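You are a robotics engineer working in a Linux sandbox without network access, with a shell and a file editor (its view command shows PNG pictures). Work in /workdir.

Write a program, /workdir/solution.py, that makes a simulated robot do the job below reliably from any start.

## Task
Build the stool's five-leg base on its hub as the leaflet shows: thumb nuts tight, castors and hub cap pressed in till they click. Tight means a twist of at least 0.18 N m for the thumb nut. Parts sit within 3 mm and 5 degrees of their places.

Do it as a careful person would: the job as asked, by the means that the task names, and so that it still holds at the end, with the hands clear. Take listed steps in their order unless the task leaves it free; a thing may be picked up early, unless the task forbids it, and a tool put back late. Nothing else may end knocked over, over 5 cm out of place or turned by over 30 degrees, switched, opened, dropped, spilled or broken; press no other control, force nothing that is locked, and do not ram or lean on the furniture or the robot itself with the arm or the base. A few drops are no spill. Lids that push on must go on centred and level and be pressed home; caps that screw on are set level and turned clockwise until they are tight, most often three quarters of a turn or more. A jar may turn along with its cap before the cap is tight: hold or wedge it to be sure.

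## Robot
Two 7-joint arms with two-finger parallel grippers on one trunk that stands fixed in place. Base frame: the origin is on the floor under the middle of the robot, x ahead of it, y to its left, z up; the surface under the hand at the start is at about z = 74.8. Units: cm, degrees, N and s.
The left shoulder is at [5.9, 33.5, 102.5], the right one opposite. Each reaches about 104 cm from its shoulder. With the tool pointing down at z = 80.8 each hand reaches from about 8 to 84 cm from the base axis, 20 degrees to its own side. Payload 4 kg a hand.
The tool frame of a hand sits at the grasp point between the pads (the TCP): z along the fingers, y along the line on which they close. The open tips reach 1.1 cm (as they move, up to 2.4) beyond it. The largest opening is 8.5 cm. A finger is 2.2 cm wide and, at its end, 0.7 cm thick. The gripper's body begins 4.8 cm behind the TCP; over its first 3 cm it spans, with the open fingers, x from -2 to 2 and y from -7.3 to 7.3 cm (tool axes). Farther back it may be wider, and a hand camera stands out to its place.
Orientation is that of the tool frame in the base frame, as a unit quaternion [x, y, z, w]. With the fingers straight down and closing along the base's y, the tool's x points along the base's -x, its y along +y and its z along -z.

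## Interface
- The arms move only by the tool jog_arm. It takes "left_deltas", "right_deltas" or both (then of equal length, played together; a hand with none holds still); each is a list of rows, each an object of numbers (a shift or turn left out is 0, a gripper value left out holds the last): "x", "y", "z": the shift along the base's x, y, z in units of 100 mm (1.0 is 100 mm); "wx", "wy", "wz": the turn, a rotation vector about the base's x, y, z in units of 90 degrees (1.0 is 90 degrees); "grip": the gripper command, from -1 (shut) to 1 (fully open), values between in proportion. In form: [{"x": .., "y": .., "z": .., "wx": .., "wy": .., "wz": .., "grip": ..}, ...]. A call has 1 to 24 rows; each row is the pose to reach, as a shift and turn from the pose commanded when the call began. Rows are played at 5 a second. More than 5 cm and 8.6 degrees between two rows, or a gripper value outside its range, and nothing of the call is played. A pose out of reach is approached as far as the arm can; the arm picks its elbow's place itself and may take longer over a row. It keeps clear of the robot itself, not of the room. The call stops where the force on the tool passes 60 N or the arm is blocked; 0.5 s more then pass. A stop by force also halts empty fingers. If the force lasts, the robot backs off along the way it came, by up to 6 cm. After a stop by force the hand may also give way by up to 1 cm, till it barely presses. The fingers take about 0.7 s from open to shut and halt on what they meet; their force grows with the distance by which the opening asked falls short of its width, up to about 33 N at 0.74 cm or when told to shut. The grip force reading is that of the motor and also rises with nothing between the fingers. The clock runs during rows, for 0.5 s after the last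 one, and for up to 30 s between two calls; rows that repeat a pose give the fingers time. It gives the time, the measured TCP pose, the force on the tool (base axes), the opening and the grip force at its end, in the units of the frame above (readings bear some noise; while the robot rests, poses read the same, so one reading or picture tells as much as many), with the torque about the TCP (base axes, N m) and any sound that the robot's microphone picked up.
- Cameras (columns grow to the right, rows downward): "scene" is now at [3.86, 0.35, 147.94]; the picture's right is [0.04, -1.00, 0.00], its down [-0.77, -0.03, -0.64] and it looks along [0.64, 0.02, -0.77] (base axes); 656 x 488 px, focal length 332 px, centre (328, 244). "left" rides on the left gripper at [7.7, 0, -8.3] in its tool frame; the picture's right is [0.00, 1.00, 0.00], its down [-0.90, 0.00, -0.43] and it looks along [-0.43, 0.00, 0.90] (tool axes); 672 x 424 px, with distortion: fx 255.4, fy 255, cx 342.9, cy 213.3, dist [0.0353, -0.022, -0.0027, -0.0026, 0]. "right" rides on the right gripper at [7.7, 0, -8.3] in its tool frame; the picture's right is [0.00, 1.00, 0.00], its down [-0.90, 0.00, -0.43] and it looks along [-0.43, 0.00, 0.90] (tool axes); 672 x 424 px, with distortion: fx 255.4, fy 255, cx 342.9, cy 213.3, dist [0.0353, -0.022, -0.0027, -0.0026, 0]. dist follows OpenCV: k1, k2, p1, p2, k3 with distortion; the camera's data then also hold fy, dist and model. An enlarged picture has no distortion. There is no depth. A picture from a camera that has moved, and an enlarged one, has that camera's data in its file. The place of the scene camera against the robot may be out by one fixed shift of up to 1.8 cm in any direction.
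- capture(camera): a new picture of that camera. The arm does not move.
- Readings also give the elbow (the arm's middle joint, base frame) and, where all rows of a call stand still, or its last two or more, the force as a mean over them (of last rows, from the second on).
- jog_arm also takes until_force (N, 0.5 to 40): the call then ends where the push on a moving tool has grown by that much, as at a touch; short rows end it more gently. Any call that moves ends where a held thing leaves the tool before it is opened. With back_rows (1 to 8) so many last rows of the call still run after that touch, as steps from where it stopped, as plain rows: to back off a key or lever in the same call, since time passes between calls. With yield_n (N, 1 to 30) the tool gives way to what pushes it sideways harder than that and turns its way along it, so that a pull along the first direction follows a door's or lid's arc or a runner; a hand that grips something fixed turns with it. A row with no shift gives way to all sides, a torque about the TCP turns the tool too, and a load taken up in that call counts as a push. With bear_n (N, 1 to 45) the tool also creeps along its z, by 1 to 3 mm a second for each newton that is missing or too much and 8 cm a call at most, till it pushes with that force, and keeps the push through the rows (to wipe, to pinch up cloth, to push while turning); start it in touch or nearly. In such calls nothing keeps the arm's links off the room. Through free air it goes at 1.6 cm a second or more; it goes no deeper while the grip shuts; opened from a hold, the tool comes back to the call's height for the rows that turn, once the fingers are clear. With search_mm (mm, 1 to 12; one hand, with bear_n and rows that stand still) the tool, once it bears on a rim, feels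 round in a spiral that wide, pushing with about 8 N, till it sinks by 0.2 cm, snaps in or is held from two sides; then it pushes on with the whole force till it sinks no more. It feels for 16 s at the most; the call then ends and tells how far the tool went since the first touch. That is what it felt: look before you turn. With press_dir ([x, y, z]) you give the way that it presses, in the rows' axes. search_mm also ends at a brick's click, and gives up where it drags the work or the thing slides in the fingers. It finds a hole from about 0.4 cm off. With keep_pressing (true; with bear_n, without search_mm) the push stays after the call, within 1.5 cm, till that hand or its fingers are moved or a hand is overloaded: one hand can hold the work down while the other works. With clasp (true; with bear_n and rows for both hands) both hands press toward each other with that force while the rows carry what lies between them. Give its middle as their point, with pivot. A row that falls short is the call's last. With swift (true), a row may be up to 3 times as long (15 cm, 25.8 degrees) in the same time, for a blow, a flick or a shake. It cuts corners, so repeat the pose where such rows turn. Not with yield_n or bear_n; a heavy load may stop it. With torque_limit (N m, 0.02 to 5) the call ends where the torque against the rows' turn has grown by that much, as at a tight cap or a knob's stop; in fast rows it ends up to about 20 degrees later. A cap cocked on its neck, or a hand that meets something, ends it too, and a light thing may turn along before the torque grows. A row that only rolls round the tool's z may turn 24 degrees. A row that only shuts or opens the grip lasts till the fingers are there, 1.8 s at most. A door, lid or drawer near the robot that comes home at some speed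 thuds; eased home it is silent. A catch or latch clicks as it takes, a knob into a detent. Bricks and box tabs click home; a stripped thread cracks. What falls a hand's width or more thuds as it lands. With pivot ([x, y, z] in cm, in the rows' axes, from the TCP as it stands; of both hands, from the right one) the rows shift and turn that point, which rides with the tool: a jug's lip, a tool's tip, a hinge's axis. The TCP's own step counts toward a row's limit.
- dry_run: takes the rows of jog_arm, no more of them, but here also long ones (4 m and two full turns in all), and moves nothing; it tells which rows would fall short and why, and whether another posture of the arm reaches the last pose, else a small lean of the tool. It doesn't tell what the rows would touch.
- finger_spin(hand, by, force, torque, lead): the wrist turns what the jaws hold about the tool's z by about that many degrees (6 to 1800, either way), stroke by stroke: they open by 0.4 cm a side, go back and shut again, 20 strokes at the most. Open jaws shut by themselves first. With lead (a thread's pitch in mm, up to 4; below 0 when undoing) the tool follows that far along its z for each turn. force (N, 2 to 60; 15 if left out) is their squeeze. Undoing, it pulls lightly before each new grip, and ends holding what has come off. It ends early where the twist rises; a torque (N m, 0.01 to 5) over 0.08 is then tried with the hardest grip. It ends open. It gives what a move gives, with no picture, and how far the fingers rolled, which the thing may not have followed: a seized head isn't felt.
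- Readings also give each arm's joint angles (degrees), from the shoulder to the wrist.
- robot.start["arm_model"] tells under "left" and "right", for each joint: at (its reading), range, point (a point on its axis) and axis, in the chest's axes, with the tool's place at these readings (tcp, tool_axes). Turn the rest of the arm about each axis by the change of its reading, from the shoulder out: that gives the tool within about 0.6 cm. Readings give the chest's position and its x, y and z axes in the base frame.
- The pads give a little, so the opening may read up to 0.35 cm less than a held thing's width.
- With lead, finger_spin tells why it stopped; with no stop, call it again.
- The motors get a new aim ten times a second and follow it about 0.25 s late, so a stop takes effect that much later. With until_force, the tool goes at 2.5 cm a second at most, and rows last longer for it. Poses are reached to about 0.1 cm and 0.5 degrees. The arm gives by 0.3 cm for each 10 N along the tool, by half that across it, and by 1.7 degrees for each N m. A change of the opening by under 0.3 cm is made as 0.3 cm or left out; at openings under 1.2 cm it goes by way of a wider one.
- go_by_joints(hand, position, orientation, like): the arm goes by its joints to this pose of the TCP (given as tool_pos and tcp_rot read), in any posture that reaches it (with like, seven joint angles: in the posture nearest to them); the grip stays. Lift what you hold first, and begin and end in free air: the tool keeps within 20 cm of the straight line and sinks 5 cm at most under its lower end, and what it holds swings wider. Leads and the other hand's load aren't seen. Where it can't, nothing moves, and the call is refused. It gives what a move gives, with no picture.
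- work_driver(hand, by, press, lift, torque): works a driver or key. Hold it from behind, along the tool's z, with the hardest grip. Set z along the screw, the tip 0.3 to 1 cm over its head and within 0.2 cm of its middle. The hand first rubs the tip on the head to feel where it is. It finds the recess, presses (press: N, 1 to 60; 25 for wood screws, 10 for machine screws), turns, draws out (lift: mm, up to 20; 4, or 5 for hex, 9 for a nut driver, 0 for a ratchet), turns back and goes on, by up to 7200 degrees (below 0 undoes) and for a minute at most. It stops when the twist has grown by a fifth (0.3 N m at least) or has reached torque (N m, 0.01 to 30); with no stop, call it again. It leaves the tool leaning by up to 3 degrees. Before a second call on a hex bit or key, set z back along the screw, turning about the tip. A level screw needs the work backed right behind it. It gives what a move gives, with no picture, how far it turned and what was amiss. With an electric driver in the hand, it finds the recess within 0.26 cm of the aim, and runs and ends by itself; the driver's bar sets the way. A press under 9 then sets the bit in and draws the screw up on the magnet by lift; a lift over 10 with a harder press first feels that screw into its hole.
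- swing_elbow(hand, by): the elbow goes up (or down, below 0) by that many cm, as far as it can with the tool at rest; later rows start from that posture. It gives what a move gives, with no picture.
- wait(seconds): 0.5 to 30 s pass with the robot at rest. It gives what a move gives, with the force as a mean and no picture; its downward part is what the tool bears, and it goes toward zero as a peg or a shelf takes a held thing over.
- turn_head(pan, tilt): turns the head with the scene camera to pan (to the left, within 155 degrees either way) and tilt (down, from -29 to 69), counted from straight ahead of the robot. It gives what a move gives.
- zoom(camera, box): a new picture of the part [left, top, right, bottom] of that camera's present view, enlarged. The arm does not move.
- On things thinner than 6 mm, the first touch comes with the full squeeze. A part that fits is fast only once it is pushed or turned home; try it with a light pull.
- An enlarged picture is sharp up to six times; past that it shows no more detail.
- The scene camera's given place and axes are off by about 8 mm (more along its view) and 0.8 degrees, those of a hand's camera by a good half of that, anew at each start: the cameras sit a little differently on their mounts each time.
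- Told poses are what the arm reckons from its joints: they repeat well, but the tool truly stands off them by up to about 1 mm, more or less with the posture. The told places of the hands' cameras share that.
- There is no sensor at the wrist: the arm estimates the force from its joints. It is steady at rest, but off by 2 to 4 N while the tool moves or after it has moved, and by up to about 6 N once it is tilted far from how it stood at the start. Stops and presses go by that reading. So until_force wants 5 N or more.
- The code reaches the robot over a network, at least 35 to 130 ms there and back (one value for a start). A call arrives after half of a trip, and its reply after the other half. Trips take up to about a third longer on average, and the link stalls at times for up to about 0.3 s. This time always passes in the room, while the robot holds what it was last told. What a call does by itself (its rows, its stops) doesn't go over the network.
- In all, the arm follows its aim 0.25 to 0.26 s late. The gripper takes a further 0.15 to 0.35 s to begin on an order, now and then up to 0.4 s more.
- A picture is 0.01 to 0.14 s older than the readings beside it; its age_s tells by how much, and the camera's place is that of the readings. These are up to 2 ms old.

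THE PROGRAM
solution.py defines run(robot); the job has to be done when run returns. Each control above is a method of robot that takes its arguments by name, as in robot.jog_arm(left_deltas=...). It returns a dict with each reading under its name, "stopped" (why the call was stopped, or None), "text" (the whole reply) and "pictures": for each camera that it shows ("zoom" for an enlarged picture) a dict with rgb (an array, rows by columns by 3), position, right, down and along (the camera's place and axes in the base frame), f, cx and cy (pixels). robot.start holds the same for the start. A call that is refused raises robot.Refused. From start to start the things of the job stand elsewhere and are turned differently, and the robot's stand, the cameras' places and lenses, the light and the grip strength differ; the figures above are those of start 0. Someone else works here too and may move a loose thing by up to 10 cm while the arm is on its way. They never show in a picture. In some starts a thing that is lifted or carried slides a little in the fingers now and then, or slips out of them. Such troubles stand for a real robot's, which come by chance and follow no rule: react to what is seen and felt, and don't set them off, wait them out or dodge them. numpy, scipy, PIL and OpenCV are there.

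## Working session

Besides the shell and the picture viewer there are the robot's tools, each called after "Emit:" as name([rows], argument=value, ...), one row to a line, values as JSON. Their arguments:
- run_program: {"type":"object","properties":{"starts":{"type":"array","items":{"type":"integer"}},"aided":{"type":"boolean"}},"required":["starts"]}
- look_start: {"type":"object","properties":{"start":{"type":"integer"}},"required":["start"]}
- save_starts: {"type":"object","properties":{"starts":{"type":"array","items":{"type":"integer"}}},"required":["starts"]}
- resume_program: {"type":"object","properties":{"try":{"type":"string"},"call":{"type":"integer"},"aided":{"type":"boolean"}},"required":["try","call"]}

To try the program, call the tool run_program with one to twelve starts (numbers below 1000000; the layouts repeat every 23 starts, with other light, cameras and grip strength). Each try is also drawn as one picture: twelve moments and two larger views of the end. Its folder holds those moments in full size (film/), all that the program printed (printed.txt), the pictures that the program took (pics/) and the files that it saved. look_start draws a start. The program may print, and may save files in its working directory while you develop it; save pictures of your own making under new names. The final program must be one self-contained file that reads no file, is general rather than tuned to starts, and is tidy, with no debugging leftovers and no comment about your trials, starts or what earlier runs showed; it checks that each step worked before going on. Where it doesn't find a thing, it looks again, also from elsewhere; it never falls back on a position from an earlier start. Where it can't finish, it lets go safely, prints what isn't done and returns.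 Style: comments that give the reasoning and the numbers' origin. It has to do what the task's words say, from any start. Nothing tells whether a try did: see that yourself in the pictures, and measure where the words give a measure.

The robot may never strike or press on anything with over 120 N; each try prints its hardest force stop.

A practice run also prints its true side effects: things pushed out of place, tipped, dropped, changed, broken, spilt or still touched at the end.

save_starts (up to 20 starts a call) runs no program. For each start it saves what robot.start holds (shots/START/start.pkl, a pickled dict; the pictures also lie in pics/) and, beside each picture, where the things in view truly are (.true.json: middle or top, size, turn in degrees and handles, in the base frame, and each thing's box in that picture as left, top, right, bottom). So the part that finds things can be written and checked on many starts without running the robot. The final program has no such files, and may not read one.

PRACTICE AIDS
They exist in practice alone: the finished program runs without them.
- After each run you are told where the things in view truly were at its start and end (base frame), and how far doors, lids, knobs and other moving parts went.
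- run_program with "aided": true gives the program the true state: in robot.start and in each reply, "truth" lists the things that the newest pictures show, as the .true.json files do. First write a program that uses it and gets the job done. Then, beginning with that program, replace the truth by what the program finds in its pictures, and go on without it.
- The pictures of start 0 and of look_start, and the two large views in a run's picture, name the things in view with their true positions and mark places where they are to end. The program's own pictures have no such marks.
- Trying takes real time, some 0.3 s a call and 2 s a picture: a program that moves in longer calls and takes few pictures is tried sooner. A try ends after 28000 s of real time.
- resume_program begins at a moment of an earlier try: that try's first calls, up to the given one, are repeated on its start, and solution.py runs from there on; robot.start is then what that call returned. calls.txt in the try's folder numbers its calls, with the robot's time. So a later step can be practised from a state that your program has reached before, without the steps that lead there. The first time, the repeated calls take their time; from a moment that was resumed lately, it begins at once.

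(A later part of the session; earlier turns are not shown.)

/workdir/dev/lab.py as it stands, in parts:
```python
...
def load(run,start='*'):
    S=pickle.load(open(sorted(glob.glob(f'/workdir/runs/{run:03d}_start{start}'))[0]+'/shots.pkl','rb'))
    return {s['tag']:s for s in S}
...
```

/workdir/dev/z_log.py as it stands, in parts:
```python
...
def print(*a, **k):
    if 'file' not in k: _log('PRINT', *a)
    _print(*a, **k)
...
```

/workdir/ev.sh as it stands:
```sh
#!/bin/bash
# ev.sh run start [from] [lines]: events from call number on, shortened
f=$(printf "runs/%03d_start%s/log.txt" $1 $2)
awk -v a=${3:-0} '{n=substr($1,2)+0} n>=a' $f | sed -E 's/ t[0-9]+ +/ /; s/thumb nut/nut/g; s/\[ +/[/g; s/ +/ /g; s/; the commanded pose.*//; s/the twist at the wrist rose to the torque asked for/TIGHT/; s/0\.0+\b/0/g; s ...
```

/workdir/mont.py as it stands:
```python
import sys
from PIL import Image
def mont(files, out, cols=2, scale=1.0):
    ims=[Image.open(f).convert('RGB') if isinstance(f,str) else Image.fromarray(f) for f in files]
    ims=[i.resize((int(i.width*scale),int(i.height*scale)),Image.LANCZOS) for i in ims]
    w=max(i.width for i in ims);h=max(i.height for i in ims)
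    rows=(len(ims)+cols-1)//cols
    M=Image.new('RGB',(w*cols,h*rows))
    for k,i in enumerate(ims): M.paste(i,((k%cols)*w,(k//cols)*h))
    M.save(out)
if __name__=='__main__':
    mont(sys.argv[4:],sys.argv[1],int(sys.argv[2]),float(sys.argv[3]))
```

```bash
cd /workdir && cat dev/p40_scene.py
```

```text
# ----------------------------------------------------------------------------------------------
# The scene: what is known to be on the table, and finding what isn't yet
# ----------------------------------------------------------------------------------------------

SIDE = 29  # a template is this many cells wide
ROLLS = np.arange(0.0, 360, 10)
SURE = 0.55  # a wrong pose finds up to about half of its edges in a picture


def frame_along(way):
    """A pose whose z points this way."""
    return swing(EZ, way)


def square(cells, size):
    """A square grid of points in the plane z = 0, with x growing along each row."""
    steps = (np.arange(cells) - (cells - 1) / 2) * size
    x, y = np.meshgrid(steps, steps)
    return np.stack([x, y, 0 * x], -1)


class Kind:
    """A sort of thing: its shape, how many there are, and which of its axes is up when it lies flat."""

    def __init__(self, name, pieces, count, rests, round_=False, spacing=0.3):
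        self.name, self.shape, self.count, self.round = name, Shape(pieces, spacing), count, round_
        self.rests = np.array(rests, float)
        self.paints = np.unique(self.shape.paints)
        self.cell = 2 * self.shape.radius / (SIDE - 1)

    def templates(self):
        """Frames that look at the shape from all round, and where each of them sees each paint."""
        if self.round:
            frames = turn(EY, np.arange(0.0, 181, 10))
        else:
            # A spiral spreads 160 ways evenly, about 16 degrees apart.
            k = np.arange(160) + 0.5
            frames = turn(EZ, 137.508 * k) @ turn(EY, np.degrees(np.arccos(1 - k / 80)))
        grid, far, seen = square(SIDE, self.cell).reshape(-1, 3), 40 * self.shape.radius, []
        for frame in frames[:, :3, :3]:
            face = self.shape.cast(self.shape.middle - far * frame[:, 2], (grid + far * EZ) @ frame.T)[1]
            seen.append((face >= 0) & (self.shape.paints[face] == self.paints[:, None]))
        return frames, np.array(seen, np.float32).reshape(len(frames), -1)

    def tilt(self, T):
        """How far a pose is from lying flat."""
        return np.min([angle_between(T[..., 2, :3], rest) for rest in self.rests], 0)

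    def levelled(self, T):
        rest = self.rests[np.argmax(self.rests @ T[2, :3])]
        centre = pose(carried(T, self.shape.middle))
        return centre @ swing(T[:3, :3] @ rest, EZ) @ inverse(centre) @ T


STAND = Kind("hub", stand_pieces(), 1, [EZ], spacing=0.5)
KIT = Kind("kit", kit_pieces(), 1, [EZ], spacing=0.7)
LEAFLET = Kind("leaflet", leaflet_pieces(), 1, [EZ], spacing=1)
LEG = Kind("leg", leg_pieces(), 5, [EZ, -EZ, EY, -EY])
RING = Kind("clamp ring", ring_pieces(), 1, [EZ, -EZ], round_=True)
NUT = Kind("thumb nut", nut_pieces(), 5, [EZ, -EZ], round_=True)
CASTOR = Kind("castor", castor_pieces(), 5, [EY, -EY, EZ, (-0.735, 0, 0.678)])  # the last is on its hood and its stem
CAP = Kind("hub cap", cap_pieces(), 1, [EZ, -EZ], round_=True)
FIXTURES, PARTS = (STAND, KIT, LEAFLET), (LEG, RING, NUT, CASTOR, CAP)


class Thing:
    def __init__(self, kind, T):
        self.kind, self.pose = kind, T
        self.fixed = kind in FIXTURES  # also true of a part once it is in its seat
        self.score = self.colour = self.edges = 0.0  # how well it explains the picture that it was found in
        self.trust = 0.0  # in its pose: the share of its edges that a hand's camera found, or half that of the head's
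        self.seen_in = None  # the last picture that showed it there

    @property
    def likely(self):
        return self.score > 0 and self.colour > 0.2 and self.colour / 3 + self.edges > 0.6

    @property
    def centre(self):
        return carried(self.pose, self.kind.shape.middle)


class Heights:
    """A map of the top of everything. What lies under an overhang counts as filled."""

    CELL, CORNER, CELLS = 0.2, np.array([-10.0, -95.0]), (950, 650)

    def __init__(self, scene, things):
        self.scene, self.things, self.table_height = scene, things, scene.table_height
        self.top = np.full(self.CELLS, scene.table_height, np.float32)
        # The wall is right behind the table.
        self.top[:, int(self.cell(scene.table.max(0))[0]):] = 200
        quads = np.concatenate([carried(t.pose, t.kind.shape.quads[t.kind.shape.normals @ t.pose[2, :3] > 0.01])
                                for t in things] + [np.zeros((0, 4, 3))])
        heights, corners = quads[..., 2].max(1), np.round(16 * self.cell(quads)).astype(np.int32)
        for k in np.argsort(heights):
            cv2.fillConvexPoly(self.top, corners[k], float(heights[k]), shift=4)
        for kit in (thing for thing in things if thing.kind is KIT):
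            for hole in (kit.pose @ RAIL_HOLES)[:, :3, 3]:
                cv2.circle(self.top, np.round(self.cell(hole)).astype(int).tolist(), 3, hole[2] - STEM_LENGTH, -1)
        self.grown = {0: self.top}

    def loose(self):
        """The same map without the fixed things."""
        return Heights(self.scene, [thing for thing in self.things if not thing.fixed])

    def cell(self, points):
        return (points[..., :2] - self.CORNER) / self.CELL

    def rise(self, points, margin=0):
        """How far the points lie under the map, with everything grown sideways by the margin (or shrunk)."""
        if margin not in self.grown:
            size = 2 * round(abs(margin) / self.CELL) + 1
            disc = cv2.getStructuringElement(cv2.MORPH_ELLIPSE, (size, size))
            self.grown[margin] = (cv2.dilate if margin > 0 else cv2.erode)(self.top, disc)
        x, y = np.moveaxis((self.cell(points) + 0.5).astype(int), -1, 0)
        return self.grown[margin][y.clip(0, self.CELLS[0] - 1), x.clip(0, self.CELLS[1] - 1)] - points[..., 2]


class Scene:
    def __init__(self):
        # The task's figure for the height, and the area in reach, serve till the table has been seen.
        self.table_height = 74.5
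        self.table = np.array([(30.0, -55), (85, -55), (85, 55), (30, 55)])
        self.things = []
        self.ground = Heights(self, [])  # what loose things can lie on

    def all(self, kind):
        return [thing for thing in self.things if thing.kind is kind]

    def loose(self, kind=None):
        return [thing for thing in self.things if not thing.fixed and kind in (None, thing.kind)]

    def within_table(self, points):
        """How far points lie inside the table's edge."""
        along = unit(np.roll(self.table, -1, 0) - self.table)
        inward = np.column_stack([-along[:, 1], along[:, 0]])
        return np.min(points[..., :2] @ inward.T - np.sum(self.table * inward, 1), -1)

    def sight(self, picture, points, without=None):
        """What should show toward these points: its distance, as a share of theirs, and its paint."""
        eye = picture.eye
        rays = points - eye
        depth = (self.table_height - eye[2]) / np.minimum(rays[:, 2], -1e-6)
        paint = np.where(self.within_table(eye + depth[:, None] * rays) > 0.3, TABLE, ROOM)
        ways = unit(rays)
        bodies = [(thing.kind.shape, thing.pose) for thing in self.things if thing is not without]
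        for shape, T in bodies + ([picture.gripper] if picture.gripper else []):
            to_middle = carried(T, shape.middle) - eye
            tangent = to_middle @ to_middle - shape.radius ** 2
            near = np.flatnonzero(ways @ to_middle > (np.sqrt(tangent) if tangent > 0 else -np.inf))
            if len(near):
                far, face = shape.cast(carried(inverse(T), eye), rays[near] @ T[:3, :3])
                first = far < depth[near]
                depth[near[first]], paint[near[first]] = far[first], shape.paints[face[first]]
        return depth, paint

    def gains(self, picture, grid, without=None):
        """Toward a grid of points: how much better each paint explains the colour than the known things do."""
        colours, focal = picture.colours(grid)
        depth, paint = (a.reshape(focal.shape) for a in self.sight(picture, grid.reshape(-1, 3), without))
        like = likeness(colours)
        # A paint that should show in the next cell will do too, as nothing is known quite exactly.
        expected = ndimage.maximum_filter(paint[..., None] == np.arange(ROOM + 1), (3, 3, 1))
        gain = like - np.where(expected, like, -9).max(-1, keepdims=True)
        gain[(focal == 0) | expected[..., PAPER:].any(-1)] = 0
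        return gain, depth

    def find_table(self, picture):
        """The table's edge is the smallest rectangle round the largest patch of its colour."""
        grid = square(400, 0.5) + (60, 0, self.table_height)
        colours, focal = picture.colours(grid)
        green = ndimage.binary_opening((likeness(colours)[..., TABLE] > -0.3) & (focal > 0), iterations=2)
        patches, count = ndimage.label(green)
        sizes = np.bincount(patches.ravel(), minlength=count + 2)[1:]
        large = np.isin(patches, 1 + np.flatnonzero(sizes > 0.1 * sizes.max()))
        if large.any():
            self.table = cv2.boxPoints(cv2.minAreaRect(grid[large][:, :2].astype(np.float32))).astype(float)

    def guesses(self, picture, kind, seed):
        """Poses of this kind of thing near the seed that its templates suggest, the best first, with their gains."""
        frames, templates = kind.templates
        for stride, span in ((2, 6), (1, 2)):
            # The grid is square to the line of sight, but laid level, which takes the perspective out of flat things.
            view = pose(seed) @ frame_along(unit(seed - picture.eye))
            size = 2 * int(0.71 * SIDE + 1.42 * stride * span) + 1
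            grid = carried(view, square(size, kind.cell))
            grid -= (grid[..., 2:] - seed[2]) * view[:3, 2] / view[2, 2]
            gain = np.ascontiguousarray(self.gains(picture, grid)[0][..., kind.paints])
            side, scores = SIDE + 2 * stride * span, []
            for roll in turn(EZ, ROLLS)[:, :2, :2]:
                warp = np.column_stack([roll, (size - 1) / 2 - roll.sum(1) * (side - 1) / 2])
                rolled = cv2.warpAffine(gain, warp, (side, side), flags=cv2.INTER_LINEAR | cv2.WARP_INVERSE_MAP)
                windows = np.lib.stride_tricks.sliding_window_view(np.atleast_3d(rolled), (SIDE, SIDE), (0, 1))
                scores.append(windows[::stride, ::stride].reshape(-1, templates.shape[1]) @ templates.T)
            scores = np.array(scores) * kind.cell ** 2
            rolls = (view @ turn(EZ, ROLLS))[:, None]
            poses = rolls @ inverse(frames)
            scores, place = scores.max(1), scores.argmax(1)
            middles = (rolls[..., :3, :3] @ square(2 * span + 1, stride * kind.cell).reshape(-1, 3, 1)[place])[..., 0]
            middles += seed - middles[..., 2:] * view[:3, 2] / view[2, 2]
            poses[..., :3, 3] = middles - poses[..., :3, :3] @ kind.shape.middle
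            if kind in FIXTURES:
                # Fixtures stand upright and face the worker's side of the table.
                scores[(kind.tilt(poses) > 13) | (np.abs(heading(poses[..., :3, 0])) > 40)] = -np.inf
            order = np.argsort(-scores, None)
            seed = middles.reshape(-1, 3)[order[0]]
        return poses.reshape(-1, 4, 4)[order], scores.ravel()[order]

    def rested(self, picture, kind, T, shrink=0.6):
        """The pose moved along the line of sight till its lowest points rest on the table or on something fixed."""
        way = carried(T, kind.shape.middle) - picture.eye
        points = carried(T, kind.shape.edge_points)
        points = points[points[:, 2] < points[:, 2].min() + 0.3]
        moves = (self.table_height - points[:, 2].min() + np.arange(0, 10, 0.05))[:, None] * way / way[2]
        if kind in FIXTURES:
            return pose(moves[0]) @ T
        # The map is shrunk, so that a thing that lies against a side isn't lifted onto it.
        clear = self.ground.rise(points[::2] + moves[:, None], -min(shrink, 0.2) if kind is RING else -shrink).max(1) < 0.03
        return pose(moves[np.argmax(clear)]) @ T

    def appraise(self, picture, kind, T):
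        """A thing at this pose, with a score for how well it explains the picture."""
        thing, eye = Thing(kind, T), picture.eye
        thing.seen_in = picture
        grid = carried(pose(thing.centre) @ frame_along(unit(thing.centre - eye)), square(43, kind.cell / 1.4))
        gain, known = self.gains(picture, grid)
        depth, face = kind.shape.cast(carried(inverse(T), eye), (grid.reshape(-1, 3) - eye) @ T[:3, :3])
        gain = gain.reshape(len(face), -1)[np.arange(len(face)), kind.shape.paints[face]]
        gain = gain[depth < known.ravel() + 1 / np.linalg.norm(thing.centre - eye)]
        shown, length = edge_evidence(self, picture, thing, T)
        thing.colour, thing.edges = gain.sum() / max(1, np.sum(face >= 0)), shown / length
        thing.trust = thing.edges if picture.gripper else thing.edges / 2
        # Sizes count as at the table's distance, or else a pose would gain just by being farther away.
        scale = (eye[2] - self.table_height) / (eye[2] - thing.centre[2])
        # A quarter of any edges meet some edge of the picture by chance.
        thing.score = gain.sum() * (scale * kind.cell / 1.4) ** 2 + 2 * scale * (shown - 0.25 * length)
        return thing

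    def settle(self, picture, kind, T, flat):
        """The thing that comes of fitting a pose to the picture, lying flat or any way up."""
        wide = max(0.45, 2.2 * kind.cell)
        thing = Thing(kind, T)
        view, turns = frame_along(unit(thing.centre - picture.eye)), (0, 0, 10) if flat else 12
        spread = leeway((wide, wide, 0), turns) if kind in FIXTURES else leeway((wide, wide, 0.7), turns, view)
        T = fit(self, [picture], thing, T, spread, (wide, wide, 0.7 * wide, 0.45 * wide), count=200)
        if kind is RING:
            T = T @ turn(EZ, ring_turn(picture, T))
        T = fit(self, [picture], thing, T, spread, (0.3 * wide, 0.2, 0.12), count=250)
        # One picture tells the distance only by the size; the surface under the thing tells it better.
        on_surface = min((self.rested(picture, kind, T, shrink) for shrink in (0.6, 0)), key=lambda R: abs(R[2, 3] - T[2, 3]))
        supported = abs(on_surface[2, 3] - T[2, 3]) < 0.02 * np.linalg.norm(thing.centre - picture.eye)
        thing = self.appraise(picture, kind, on_surface if supported else T)
        # Most things lie flat on something fixed, so any other pose has to be clearly better.
        thing.score *= (1 if flat else 0.93) * (1 if supported else 0.93)
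        return thing

    def identify(self, picture, seed, kinds):
        """The thing of one of these kinds that best explains what shows at the seed, or None."""
        guesses = {kind: self.guesses(picture, kind, seed) for kind in kinds}
        top = max(scores[0] for _, scores in guesses.values())
        best = None
        for flat, (kind, (poses, scores)) in itertools.product((True, False), guesses.items()):
            if not flat and (kind in FIXTURES or (best and best.edges > 0.75)):
                continue
            left = poses[(scores > max((0.5 if flat else 0.75) * top, 1)) & (kind.tilt(poses) < (16 if flat else 180))]
            for _ in range(6 if kind is LEG and flat else 4):
                if len(left):
                    guess = self.rested(picture, kind, kind.levelled(left[0]) if flat else left[0])
                    best = best_of([best, self.settle(picture, kind, guess, flat)])
                    left = left[turned_apart(kind, left, left[0]) > (12 if kind in FIXTURES else 30)]
        return best

    def search(self, picture, kinds, centre, radius):
        """Adds the things of these kinds that show within the radius and that aren't known yet."""
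        size, widest = (0.4, 4) if kinds is PARTS else (1.0, 20)
        grid = square(2 * int(radius / size), size) + (*centre[:2], self.table_height + 2)
        tried = self.within_table(grid) < -3
        gain, misses = None, 0
        while misses < 10:
            missing = self.missing(kinds)
            if not missing:
                return
            if gain is None:
                gain = self.gains(picture, grid)[0].clip(0)
            strength = [ndimage.gaussian_filter(gain[..., kind.paints].max(-1), min(kind.shape.radius, widest) / 4 / size)
                        for kind in missing]
            strongest = np.max(strength, 0) * ~tried
            at = np.unravel_index(np.argmax(strongest), tried.shape)
            if strongest[at] < 0.9:
                return
            thing = self.identify(picture, grid[at], [k for k, s in zip(missing, strength) if s[at] > 0.5 * strongest[at]])
            tried |= np.linalg.norm(grid - grid[at], axis=-1) < 4 * size
            if thing is None:
                misses += 1
                continue
            if thing.edges < 0.4 and kinds is PARTS:
                # The seed may have been on the thing's rim: try again from its middle, at the seed's height.
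                seed = thing.centre + (thing.centre - picture.eye) * (grid[at][2] - thing.centre[2]) / (thing.centre - picture.eye)[2]
                thing = best_of([thing, self.identify(picture, seed, [thing.kind])])
            self.things.append(thing)
            gain = None

    def in_view(self, picture, thing):
        """The share of a thing that the picture would show."""
        points = carried(thing.pose, thing.kind.shape.corners)
        return np.mean((picture.colours(points)[1] > 0) & (self.sight(picture, points, thing)[0] > 0.97))

    def reconsider(self, picture, thing):
        """Fits a loose thing anew, or forgets it if the picture shows that it isn't there."""
        self.things.remove(thing)
        kind = thing.kind
        same = best_of([kind.tilt(thing.pose) < 8 and self.settle(picture, kind, kind.levelled(thing.pose), True)])
        if same is None or same.edges < 0.8:
            same = best_of([same, self.settle(picture, kind, thing.pose, False)])
        agrees = same and np.linalg.norm(same.centre - thing.centre) < 0.8 and turned_apart(kind, same.pose, thing.pose) < 12
        # Some sides of a part tell little about its pose, and such a view doesn't overrule a better one at once.
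        if agrees and thing.trust >= SURE:
            same.score *= 1.3
        best = same if same and same.edges > 0.7 else best_of([same, self.identify(picture, thing.centre, [kind])])
        if best and (best.trust >= min(SURE, thing.trust) or np.linalg.norm(best.centre - thing.centre) > 2.5):
            thing = best
        elif agrees:
            thing.seen_in = picture
        elif best or self.appraise(picture, kind, thing.pose).colour > 0.8:
            thing.trust *= 0.7
        else:
            return
        self.things.append(thing)

    def refresh(self, picture, centre, radius):
        """Brings what is known of the loose things within the radius up to date."""
        self.ground = Heights(self, [thing for thing in self.things if thing.fixed])
        for thing in sorted(self.loose(), key=lambda thing: np.linalg.norm(thing.centre - picture.eye)):
            if np.linalg.norm((thing.centre - centre)[:2]) < radius and self.in_view(picture, thing) > 0.55:
                self.reconsider(picture, thing)
        # A thing that somebody has moved is up to 10 cm away.
        self.search(picture, PARTS, centre, radius + 10)

    def missing(self, kinds):
        return [kind for kind in kinds if len(self.all(kind)) < kind.count]


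def best_of(things):
    return max((thing for thing in things if thing and thing.likely), key=lambda thing: thing.score, default=None)


def turned_apart(kind, poses, T):
    """By how many degrees poses of a kind differ from T in a way that matters."""
    if kind.round:
        return angle_between(poses[..., :3, 2], T[:3, 2])
    return np.linalg.norm(step_of(inverse(T) @ poses)[..., 3:], axis=-1)


def ring_turn(picture, T):
    """By how much the ring has to be turned for its holes to lie where the plate shows five spots."""
    radii = np.array([(STUD_CIRCLE + step, 0, RING_PLATE) for step in (-0.7, 0, 0.7)])
    colours, focal = picture.colours(carried(T @ turn(EZ, np.arange(360.0)), radii))
    spots = np.min([np.abs(colours[:, 1] - colours[:, k]).sum(1) for k in (0, 2)], 0) * (focal > 0).all(1)
    return np.argmax(ndimage.uniform_filter1d(np.sqrt(spots).reshape(5, 72).sum(0), 7, mode="wrap"))
```

```bash
cd /workdir && cat dev/lab.py; cat tmp/ed.py; cat tmp/t9.py; ./ev.sh 14 5 690 70
```

```text
import sys,glob,pickle,time,json
sys.path.insert(0,'/workdir')
from mont import mont
for f in sorted(glob.glob('/workdir/dev/p[0-9][0-9]_*.py')): exec(compile(open(f).read(),f,'exec'))
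np.set_printoptions(precision=2,suppress=True,linewidth=170)
def load(run,start='*'):
    S=pickle.load(open(sorted(glob.glob(f'/workdir/runs/{run:03d}_start{start}'))[0]+'/shots.pkl','rb'))
    return {s['tag']:s for s in S}
def overlay(scene,pic,tile=0,things=None,grip=False,scale=1,bright=1):
    im=np.clip(pic.tiles[tile][1]*pic.balance*bright,0,255).astype(np.uint8)
    im=cv2.resize(im,None,fx=scale,fy=scale,interpolation=cv2.INTER_CUBIC)
    B=[(t.kind.shape,t.pose) for t in (scene.things if things is None else things)]+([pic.gripper] if grip and pic.gripper else [])
    for sh,T in B:
        if sh is (pic.gripper or [0])[0]: P=sh.edge_points[sh.cast(carried(inverse(T),pic.eye),sh.edge_points-carried(inverse(T),pic.eye))[0]>.99]
        else: P=sh.outline(carried(inverse(T),pic.eye),2000)[0]
        for u in (pic.pixels(pic.slopes(carried(T,P)),tile)*scale-.5): cv2.circle(im,(int(u[0]*16),int(u[1]*16)),8,(255,0,255),-1,cv2.LINE_AA,4)
    return im
def top(scene,pic,c=(60,0),half=(36,70),size=.1,things=None):
    x,y=np.meshgrid(np.arange(half[0],-half[0],-size)+c[0],np.arange(half[1],-half[1],-size)+c[1],indexing='ij')
    z=scene.table_height+1.5
    im=np.clip(pic.colours(np.stack([x,y,0*x+z],-1))[0],0,255).astype(np.uint8)
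    def px(P):
        P=pic.eye+(P-pic.eye)*((z-pic.eye[2])/(P[:,2:]-pic.eye[2])); return np.c_[(half[1]+c[1]-P[:,1])/size,(half[0]+c[0]-P[:,0])/size]
    for t in (scene.things if things is None else things):
        sh=t.kind.shape
        for u in px(carried(t.pose,sh.outline(carried(inverse(t.pose),pic.eye),2000)[0])): cv2.circle(im,(int(u[0]*16),int(u[1]*16)),6,(255,0,255),-1,cv2.LINE_AA,4)
    cv2.polylines(im,[px(np.c_[scene.table,[scene.table_height]*4]).astype(np.int32)],True,(255,255,0))
    return im
def head(s):
    S=load(10 if s in(3,8,9) else 11,s); pic=Picture(Camera('scene'),S['full'])
    for t in S:
        if t[0]=='t' and t!='truth': pic.add(S[t])
    tr=S['truth']['truth']
    while isinstance(tr,dict): tr=tr.get('things') or tr.get('scene')
    return S,pic,tr

def tpose(t):
    return np.array(t['centre'])
NAMES={'stool leg':LEG,'clamp ring':RING,'thumb nut':NUT,'stool castor':CASTOR,'hub cap':CAP}
def tcentre(th):
    return carried(th.pose,{LEG:(6.25,0,1.2),CASTOR:(0,0,-1.4),NUT:(0,0,1.2),RING:(0,0,.6),CAP:(0,0,.9)}[th.kind])
def survey0(s):
    S,pic,tr=head(s); sc=Scene()
    pic.set_balance(sc); sc.find_table(pic); pic.set_balance(sc)
    sc.search(pic,FIXTURES,(60,0),75); pic.set_balance(sc)
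    sc.refresh(pic,np.array([60.,0,75]),65)
    return S,pic,tr,sc
def compare(sc,tr,tol=.6,ttol=8,align=True):
    pairs=[]; out=[]
    for t in tr:
        k=NAMES.get(t['name']); L=sc.all(k)
        if not L: out.append('MISSING '+t['name']); continue
        th=min(L,key=lambda th:np.linalg.norm(tcentre(th)-t['centre'])); pairs.append((t,th,tcentre(th)-t['centre']))
    D=np.array([p[2] for p in pairs]); A=np.array([[1,*p[0]['centre'][:2]] for p in pairs])
    if align:
        w=(np.linalg.norm(D-np.median(D,0),axis=1)<1.5)*1.
        for _ in range(4):
            R=D-A@np.linalg.lstsq(A*w[:,None],D*w[:,None],rcond=None)[0]; w=1/(1+(np.linalg.norm(R,axis=1)/.3)**2)
        D=R
    for (t,th,_),d in zip(pairs,D):
        tilt=angle_between(th.pose[:3,2],EZ); dy=wrapped(heading(th.pose[:3,0])-t['yaw']) if th.kind is LEG else 0
        if np.linalg.norm(d)>tol or abs(tilt-t['tilt'])>ttol or abs(dy)>4: out.append('%s@%s d%s tilt %.0f/%d dy %.0f c%.1f e%.2f'%(th.kind.name,t['centre'],d.round(1),tilt,t['tilt'],dy,th.colour,th.edges))
    return out

KINDS={k.name:k for k in FIXTURES+PARTS}
def look(run,start,n):
    fs=sorted(glob.glob(f'/workdir/runs/{run:03d}_start{start}/look*.pkl')); f=min(fs,key=lambda f:abs(int(f[-8:-4])-n))
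    d=pickle.load(open(f,'rb')); sc=Scene(); sc.table,sc.table_height=d['table'],d['h']
    for name,T,fixed,e in d['things']:
        t=Thing(KINDS[name],T); t.fixed=fixed; t.edges=t.trust=e; sc.things.append(t)
    sc.ground=Heights(sc,[t for t in sc.things if t.fixed])
    tiles=[dict(s,rgb=cv2.imdecode(s['rgb'],1)) for s in d['tiles']]
    cam=Camera(d['cam']); cam.mount=d['mount']
    pic=Picture(cam,tiles[0],d['offset'],(gripper_shape(round(d['opening'],1)),d['tool']) if d['tool'] is not None else None)
    for s in tiles[1:]: pic.add(s)
    pic.set_balance(sc)
    if d['tool'] is None: pic.set_balance(sc)
    return sc,pic,d
def desc(t): return 'None' if t is None else '%s%s/%.0f s%.1f c%.2f e%.2f'%(t.kind.name,t.centre.round(1),angle_between(t.pose[:3,2],EZ),t.score,t.colour,t.edges)
def near(sc,kind,p): return min(sc.all(kind),key=lambda t:np.linalg.norm(t.centre[:len(p)]-p))
def show(ims,cols=2,name='a',width=560):
    ims=[cv2.resize(i,(width,int(i.shape[0]*width/i.shape[1])),interpolation=cv2.INTER_AREA) for i in ims]
    h=max(i.shape[0] for i in ims); ims=[np.pad(i,((0,h-i.shape[0]),(0,0),(0,0))) for i in ims]
    while len(ims)%cols: ims.append(0*ims[0])
    cv2.imwrite(f'/workdir/tmp/{name}.png',np.vstack([np.hstack(ims[k:k+cols]) for k in range(0,len(ims),cols)])[...,::-1])
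import re,sys
def sub(f,a,b,count=1):
    p='/workdir/dev/'+f; s=open(p).read()
    assert s.count(a)>=1,('not found',f,a[:80])
    assert count==0 or s.count(a)==count,('ambiguous',s.count(a),a[:80])
    open(p,'w').write(s.replace(a,b))
def fn(f,name,new):
    """replace a def (method or function) by name"""
    p='/workdir/dev/'+f; s=open(p).read()
    ms=list(re.finditer(r'^( *)def %s\(.*\n(?:(?:\1 +.*)?\n)*?(?=\n*(?:^ {0,%s}\S|\Z))'%(name,4 if new.startswith('    ') or not new else 0),s,re.M))
    assert len(ms)==1,(name,len(ms))
    m=ms[0]; open(p,'w').write(s[:m.start()]+(new.rstrip('\n')+'\n' if new else '')+s[m.end()+(0 if new else 1):])
# play the planner through on surveyed layouts
import os; os.environ['OPENBLAS_NUM_THREADS']='1'
exec(open('/workdir/dev/lab.py').read())
cv2.setNumThreads(1)
KN={k.name:k for k in FIXTURES+PARTS}
class L: readings={}
def put(arm,T):
    L.readings[arm.name+'_tool_pos']=T[:3,3].tolist(); L.readings[arm.name+'_tcp_rot']=Rotation.from_matrix(T[:3,:3]).as_quat()
def one(s):
    things,table,bal=pickle.load(open(f'tmp/sv{s}.pkl','rb'))
    sc=Scene(); sc.table=table; sc.things=[Thing(KN[n],T) for n,T,e in things]
    arms=[Arm(L,'left'),Arm(L,'right')]
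    for a in arms: put(a,a.parking)
    P=Planner(sc,arms); out=[]; T0=time.time()
    for i in range(50):
        kind=next((k for k in PARTS if P.seats(k)),None)
        if kind is None: break
        t0=time.time(); m=P.next_move(kind)
        if m is None: out.append('STUCK '+kind.name+str([t.centre.round() for t in sc.loose(kind)])); break
        G=m.spot.pose@m.hold
        out.append('%-9s %s %s->%s %s c%.1f sp%.1f w%.1f lean %.0f/%.0f t%.1f'%(m.thing.kind.name,m.arm.name[0],m.thing.centre[:2].round(),m.spot.pose[:2,3].round(),m.spot.base.kind.name if m.spot.base else '-',m.cost,m.spare,m.width,lean_of(m.pick),lean_of(G),time.time()-t0))
        m.thing.pose=m.spot.pose; m.thing.fixed=is_seat(m.spot)
        for a in arms: put(a,a.parking)
        put(m.arm,G@shift(z=-8))
    return s,out,time.time()-T0
from multiprocessing import Pool
for s,out,t in Pool(2).imap(one,[int(a) for a in sys.argv[2:]] or range(12)):
    print(s,len(out),'moves %.0fs'%t)
    for o in out:
        if sys.argv[1]=='v' or 'STUCK' in o or float(o.split(' c')[-1].split()[0])>float(sys.argv[1]): print('   ',o)
#691 lower True [-0.03 0.01 -0.02 -0.09 0.42 0.08] F [-0.5, -0.4, 5.2]
#695 inspect right castor[59.9 -25.1 78.8]/0 e0.78 -> leg[44. 11. 83.] c0.4 w4.4+2.0 lean 0/0
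#701 TRANSFER right castor[59.8 -25. 78.8]/0 e0.74 -> leg[44. 11. 83.] c-1.1 w4.4+2.0 lean 0/0
#707 between True e0.77 [0.01 0.01 -0.05] 0.8 true[0.12 0.02 -0.15]/3
#712 in hand [-0.08 -0.01 0.11 0.19 2.32 -0.23] goal [0.02 -0.03 0 ] true[0.09 -0.02 -0.1 ]/3
#715 lower True [-0.04 0.02 0.19 -0.21 -0.22 -0.17] F [0.5, 0.1, 1.9]
#716 heard snap
#721 sits True e0.60 [0.03 -0.02 0.09] 0.6 true[0.11 -0.04 -0.08]/0
#721 inspect left castor[71. 41.1 76.2]/90 e0.73 -> kit[46. -23. 80.] c6.8 w4.8+2.0 lean 45/45
#724 short row 10, 11, 12 (row 10: joint 1, 7 at its end (1 is at the shoulder); short by 7.7 cm and 16.0 degrees; another posture of the arm reaches the last pose)
#725 inspect left castor[71. 41.1 76.2]/90 e0.73 -> kit[47. -23. 80.] c6.9 w4.8+2.0 lean 45/45
#726 short row 10, 11, 12 (row 10: joint 1 at its end (1 is at the shoulder); short by 0.7 cm and 2.0 degrees; another posture of the arm reaches the last pose)
#727 inspect left castor[71. 41.1 76.2]/90 e0.73 -> kit[54. -23. 80.] c6.9 w4.8+2.0 lean 45/45
#728 short row 10, 11, 12 (row 10: joint 1 at its end (1 is at the shoulder); short by 5.3 cm and 11.0 degrees; another posture of the arm reaches the last pose)
#729 inspect left castor[71. 41.1 76.2]/90 e0.73 -> kit[46. -23. 80.] c7.0 w4.8+2.0 lean 45/45
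#730 short row 10, 11, 12 (row 10: joint 1 at its end (1 is at the shoulder); short by 7.2 cm and 15.0 degrees; another posture of the arm reaches the last pose)
#731 inspect left castor[71. 41.1 76.2]/90 e0.73 -> kit[54. -23. 80.] c7.1 w4.8+2.0 lean 45/45
#732 short row 10, 11, 12 (row 10: joint 1 at its end (1 is at the shoulder); short by 5.3 cm and 12.0 degrees; another posture of the arm reaches the last pose)
#733 inspect left castor[71. 41.1 76.2]/90 e0.73 -> kit[47. -23. 80.] c7.1 w4.8+2.0 lean 45/45
#734 short row 10, 11, 12 (row 10: joint 1 at its end (1 is at the shoulder); short by 0.7 cm and 1.0 degrees; another posture of the arm reaches the last pose)
#735 inspect left castor[71. 41.1 76.2]/90 e0.73 -> kit[48. -25. 80.] c7.2 w4.8+2.0 lean 45/45
#736 short row 12 (row 12: joint 1 at its end (1 is at the shoulder); short by 12.6 cm and 18.0 degrees; another posture of the arm reaches the last pose)
#737 inspect left castor[71. 41.1 76.2]/90 e0.73 -> kit[48. -25. 80.] c7.3 w4.8+2.0 lean 45/45
#738 short row 12 (row 12: joint 1 at its end (1 is at the shoulder); short by 8.3 cm and 24.0 degrees; another posture of the arm reaches the last pose)
#739 inspect left castor[71. 41.1 76.2]/90 e0.73 -> kit[48. -26. 80.] c7.7 w4.8+2.0 lean 45/45
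#740 short row 11, 12 (row 11: joint 1 at its end (1 is at the shoulder); short by 2.0 cm and 7.0 degrees; another posture of the arm reaches the last pose)
#741 inspect left castor[71. 41.1 76.2]/90 e0.73 -> kit[54. -23. 80.] c7.9 w4.8+2.0 lean 45/45
#742 short row 11, 12 (row 11: joint 1 at its end (1 is at the shoulder); short by 11.0 cm and 29.0 degrees; another posture of the arm reaches the last pose)
#743 inspect left castor[71. 41.1 76.2]/90 e0.73 -> kit[54. -23. 80.] c8.1 w4.8+2.0 lean 45/45
#744 short row 11, 12 (row 11: joint 1 at its end (1 is at the shoulder); short by 11.0 cm and 28.0 degrees; another posture of the arm reaches the last pose)
#745 inspect left castor[71. 41.1 76.2]/90 e0.73 -> kit[56. -25. 80.] c8.5 w4.8+2.0 lean 45/45
#746 short row 11, 12 (row 11: joint 1 at its end (1 is at the shoulder); short by 1.6 cm and 3.0 degrees; another posture of the arm reaches the last pose)
#747 inspect left castor[71. 41.1 76.2]/90 e0.73 -> kit[56. -25. 80.] c8.7 w4.8+2.0 lean 45/45
#748 short row 12 (row 12: joint 1 at its end (1 is at the shoulder); short by 13.3 cm and 39.0 degrees; another posture of the arm reaches the last pose)
#749 inspect left castor[71. 41.1 76.2]/90 e0.73 -> kit[62. -23. 80.] c9.3 w4.8+2.0 lean 45/45
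#750 short row 11, 12 (row 11: joint 1 at its end (1 is at the shoulder); short by 9.7 cm and 25.0 degrees; another posture of the arm reaches the last pose)
#751 inspect left castor[71. 41.1 76.2]/90 e0.73 -> kit[48. -24. 80.] c9.6 w4.8+2.0 lean 45/45
#752 short row 11, 12 (row 11: joint 1 at its end (1 is at the shoulder); short by 4.7 cm and 12.0 degrees; another posture of the arm reaches the last pose)
#753 inspect left castor[71. 41.1 76.2]/90 e0.73 -> kit[78. -24. 80.] c10.2 w4.8+2.0 lean 45/45
#754 short row 11, 12 (row 11: joint 1 at its end (1 is at the shoulder); short by 4.8 cm and 14.0 degrees; another posture of the arm reaches the last pose)
#755 inspect right castor[82.1 -24. 76.2]/90 e0.85 -> free[74. -37. 77.] c10.2 w4.8+2.0 lean 15/15
#761 TRANSFER right castor[82.1 -24. 76.2]/90 e0.85 -> free[74. -37. 77.] c7.1 w4.8+2.0 lean 15/15
#767 between True e0.86 [0.06 -0.02 0.07] 0.1 true[0.11 -0.12 0.01]/90
#773 in hand [-0.05 0.09 0.01 -0.06 0.12 1.38] goal [0 0 0.] true[0.06 -0.01 -0.06]/90
#776 lower True [0 0.05 0.03 0.01 0.06 -0.14] F [-0.2, -0.5, 5.2]
#780 inspect right castor[73.7 -38.8 77. ]/90 e0.89 -> kit[45. -25. 80.] c5.8 w4.8+2.0 lean 45/45
#781 short row 7, 8, 9, 10, 11, 12 (row 7: joint 4 at its end (1 is at the shoulder); short by 2.1 cm and 140 degrees; another posture of the arm reaches the last pose)
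#782 inspect right castor[73.7 -38.8 77. ]/90 e0.89 -> kit[52. -24. 80.] c5.9 w4.8+2.0 lean 45/45
#783 short row 7, 8, 9, 10, 11, 12 (row 7: joint 4 at its end (1 is at the shoulder); short by 1.9 cm and 111.0 degrees; another posture of the arm reaches the last pose)
#784 inspect right castor[73.7 -38.8 77. ]/90 e0.89 -> kit[48. -25. 80.] c6.3 w4.8+2.0 lean 45/45
#791 TRANSFER right castor[73.7 -38.7 77. ]/90 e0.91 -> kit[48. -25. 80.] c4.8 w4.8+2.0 lean 45/45
#797 between True e0.92 [-0.01 -0.03 0.06] 0.1 true[0.15 0.01 0.01]/90
#803 in hand [0.09 0.05 0.05 0.37 -0.34 1.33] goal [-0.11 0.08 -0.02] true[-0.21 0.08 -0.11]/1
#807 stopped stopped in row 1 (right hand): it sank and bears again, or is held from two sides
#808 lower True [0.27 0.1 0.1 -0.77 0.38 0.56] F [-1.5, -0.2, 0.9]
#812 ABORT
#812 end real 1479 s
```

```bash
cd /workdir && python - <<'E'
import pickle
d=pickle.load(open('shots/0/start.pkl','rb'))
print(d.keys())
import json
print(json.dumps(d['arm_model'],indent=0).replace('\n',' '))
E
grep -h "short" runs/014_start*/log.txt | sed -E 's/.*\(row [0-9]+: //; s/\(1 is.*//' | sort | uniq -c | sort -rn; grep -h "dry_run" runs/014_start5/calls.log | head -3
```

```text
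dict_keys(['stopped', 'text', 'clock', 'left_tool_pos', 'left_tcp_rot', 'left_force', 'left_torque', 'left_grip_width', 'left_gripper_force', 'left_joint angles', 'left_elbow', 'right_tool_pos', 'right_tcp_rot', 'right_force', 'right_torque', 'right_grip_width', 'right_gripper_force', 'right_joint angles', 'right_elbow', 'chest position', 'chest axes', 'head pan, tilt', 'pictures', 'arm_model'])
{ "left": { "at": [ -8.2, 19.22, -24.96, 88.91, 8.3, 73.77, 162.22 ], "range": [ [ -175.0, 175.0 ], [ -126.0, 126.0 ], [ -175.0, 175.0 ], [ 2.0, 145.0 ], [ -175.0, 175.0 ], [ -117.0, 117.0 ], [ -175.0, 175.0 ] ], "point": [ [ 6.0, 33.0, -12.84 ], [ 5.92, 33.53, 0.0 ], [ 12.69, 35.15, 19.86 ], [ 19.38, 35.53, 39.82 ], [ 38.25, 28.78, 34.06 ], [ 47.92, 25.64, 31.09 ], [ 47.9, 25.62, 14.34 ] ], "axis": [ [ 0.0, 0.0, -1.0 ], [ -0.1426, 0.9898, 0.0 ], [ 0.3259, 0.0469, 0.9442 ], [ 0.2651, 0.9541, -0.1389 ], [ 0.9135, -0.2947, -0.2805 ], [ 0.3069, 0.9517, -0.0003 ], [ -0.001, 0.0, -1.0 ] ], "slides": [ false, false, false, false, false, false, false ], "tcp": [ 47.88, 25.62, 0.14 ], "tool_axes": [ [ -1.0, 0.0016, 0.001 ], [ 0.0016, 1.0, 0.0 ], [ -0.001, 0.0, -1.0 ] ] }, "right": { "at": [ -5.21, 18.82, -42.67, 83.74, 12.73, 82.34, 142.36 ], "range": [ [ -175.0, 175.0 ], [ -126.0, 126.0 ], [ -175.0, 175.0 ], [ 2.0, 145.0 ], [ -175.0, 175.0 ], [ -117.0, 117.0 ], [ -175.0, 175.0 ] ], "point": [ [ 6.0, -33.0, -12.84 ], [ 5.95, -33.54, 0.0 ], [ 12.65, -34.79, 19.91 ], [ 19.04, -34.9, 39.97 ], [ 35.04, -21.79, 37.34 ], [ 43.35, -15.37, 35.94 ], [ 43.35, -15.34, 19.19 ] ], "axis": [ [ 0.0, 0.0, 1.0 ], [ 0.0908, 0.9959, 0.0 ], [ -0.3212, 0.0293, -0.9466 ], [ -0.5721, 0.7905, 0.2186 ], [ -0.7852, -0.6049, 0.1326 ], [ -0.6102, 0.7922, 0.0002 ], [ -0.0005, -0.0006, 1.0 ] ], "slides": [ false, false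, false, false, false, false, false ], "tcp": [ 43.36, -15.34, 4.99 ], "tool_axes": [ [ -1.0, 0.0005, -0.0005 ], [ 0.0005, 1.0, 0.0006 ], [ 0.0005, 0.0006, -1.0 ] ] } }
     66 joint 7 at its end 
     47 joint 1 at its end 
      5 joint 6, 7 at its end 
      5 joint 4 at its end 
      2 joint 4, 6 at its end 
      1 joint 2, 7 at its end 
      1 joint 1, 7 at its end 
66 t146 dry_run right 12   {'every row is in reach': ''}
71 t155 dry_run right 11   {'every row is in reach': ''}
89 t183 dry_run right 12   {'every row is in reach': ''}
```

```bash
cd /workdir && for s in 1 3 4 6 7 8; do echo "== $s"; grep -E "PRINT|stopped|take|stuck|False" runs/014_start$s/log.txt | grep -v "it sank" | cut -c1-170; done
```

```text
== 1
#339 t560    take True 3.28
#349 t579    lower False [ 0.05  0.04  1.16 -0.5   0.05  0.08] F [-1.2, 1.6, 0.5]
#662 t1926    lower False [ 0.35 -0.19  0.59  1.48 -0.43 -0.53] F [-0.2, 1.5, -0.1]
#670 t1938    lower False [ 0.37 -0.1   0.62  0.44 -0.7  -0.09] F [-0.1, 0.5, -0.5]
#678 t1951    lower False [ 0.37 -0.13  0.67  0.47 -0.99 -0.47] F [-0.2, 1.0, -1.4]
#679 t1953 PRINT the castor doesn't go in; it goes back to be taken anew
#687 t1971    lower False [ 0.39 -0.03  0.65 -0.3  -0.74 -0.14] F [-0.3, 0.9, 0.0]
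#695 t1985    lower False [ 0.42 -0.1   0.65  0.71 -0.72 -0.32] F [-0.2, 0.9, -0.9]
#703 t1999    lower False [ 0.42 -0.08  0.62  0.52 -0.73 -0.28] F [-1.0, 2.0, -0.9]
#704 t2001 PRINT the castor doesn't go in
#736 t2047    lower False [ 0.43 -0.13  0.72  1.23 -1.36 -0.31] F [0.3, 1.5, 0.1]
#744 t2061    lower False [ 0.42 -0.05  0.68  0.41 -1.45 -0.14] F [0.1, 1.8, 0.1]
#752 t2074    lower False [ 0.49 -0.02  0.69  0.14 -0.67  0.12] F [-0.6, 1.2, -0.1]
#753 t2077 PRINT the castor doesn't go in; it goes back to be taken anew
#926 t2355 PRINT The base is built.
== 3
#702 t1954    lower False [ 0.47 -0.04  0.7  -0.68  0.15 -0.06] F [-1.4, 1.4, -1.1]
#703 t1957 PRINT the castor doesn't go in; it goes back to be taken anew
#839 t2168    stopped stopped in row 13 (right hand): the held thing left the tool; the commanded pose is now the measured one {}
#839 t2168 PRINT a part slipped out of the fingers
#876 t2217 PRINT The base is built.
== 4
#861 t2249 PRINT The base is built.
== 6
#346 t748    between False e0.01 [-0.01 -0.04 -0.03] 0.1 true[ 1.56  5.32 -0.06]/0
#347 t751    take False 4.61
#653 t1917    lower False [ 0.56  0.03  0.78  0.11 -0.88  0.08] F [-2.1, 1.5, 0.2]
#661 t1931    lower False [ 0.55  0.02  0.81  0.04 -0.43 -0.29] F [-1.0, -0.6, 0.4]
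#669 t1944    lower False [ 0.54  0.1   0.74 -0.66 -1.02  0.37] F [-2.0, -0.2, 1.4]
#670 t1946 PRINT the castor doesn't go in; it goes back to be taken anew
#856 t2254 PRINT The base is built.
== 7
#950 t2502 PRINT The base is built.
== 8
#606 t1897    lower False [ 0.43  0.05  0.68 -0.73 -0.57  0.06] F [-1.6, -0.1, 0.9]
#614 t1910    lower False [ 0.48  0.07  0.69 -0.92 -0.7   0.31] F [-0.4, -0.3, 1.1]
#622 t1923    lower False [ 0.44  0.05  0.62 -0.53 -0.78  0.15] F [-0.2, -0.1, 0.3]
#623 t1925 PRINT the castor doesn't go in; it goes back to be taken anew
#904 t2370 PRINT The base is built.
```

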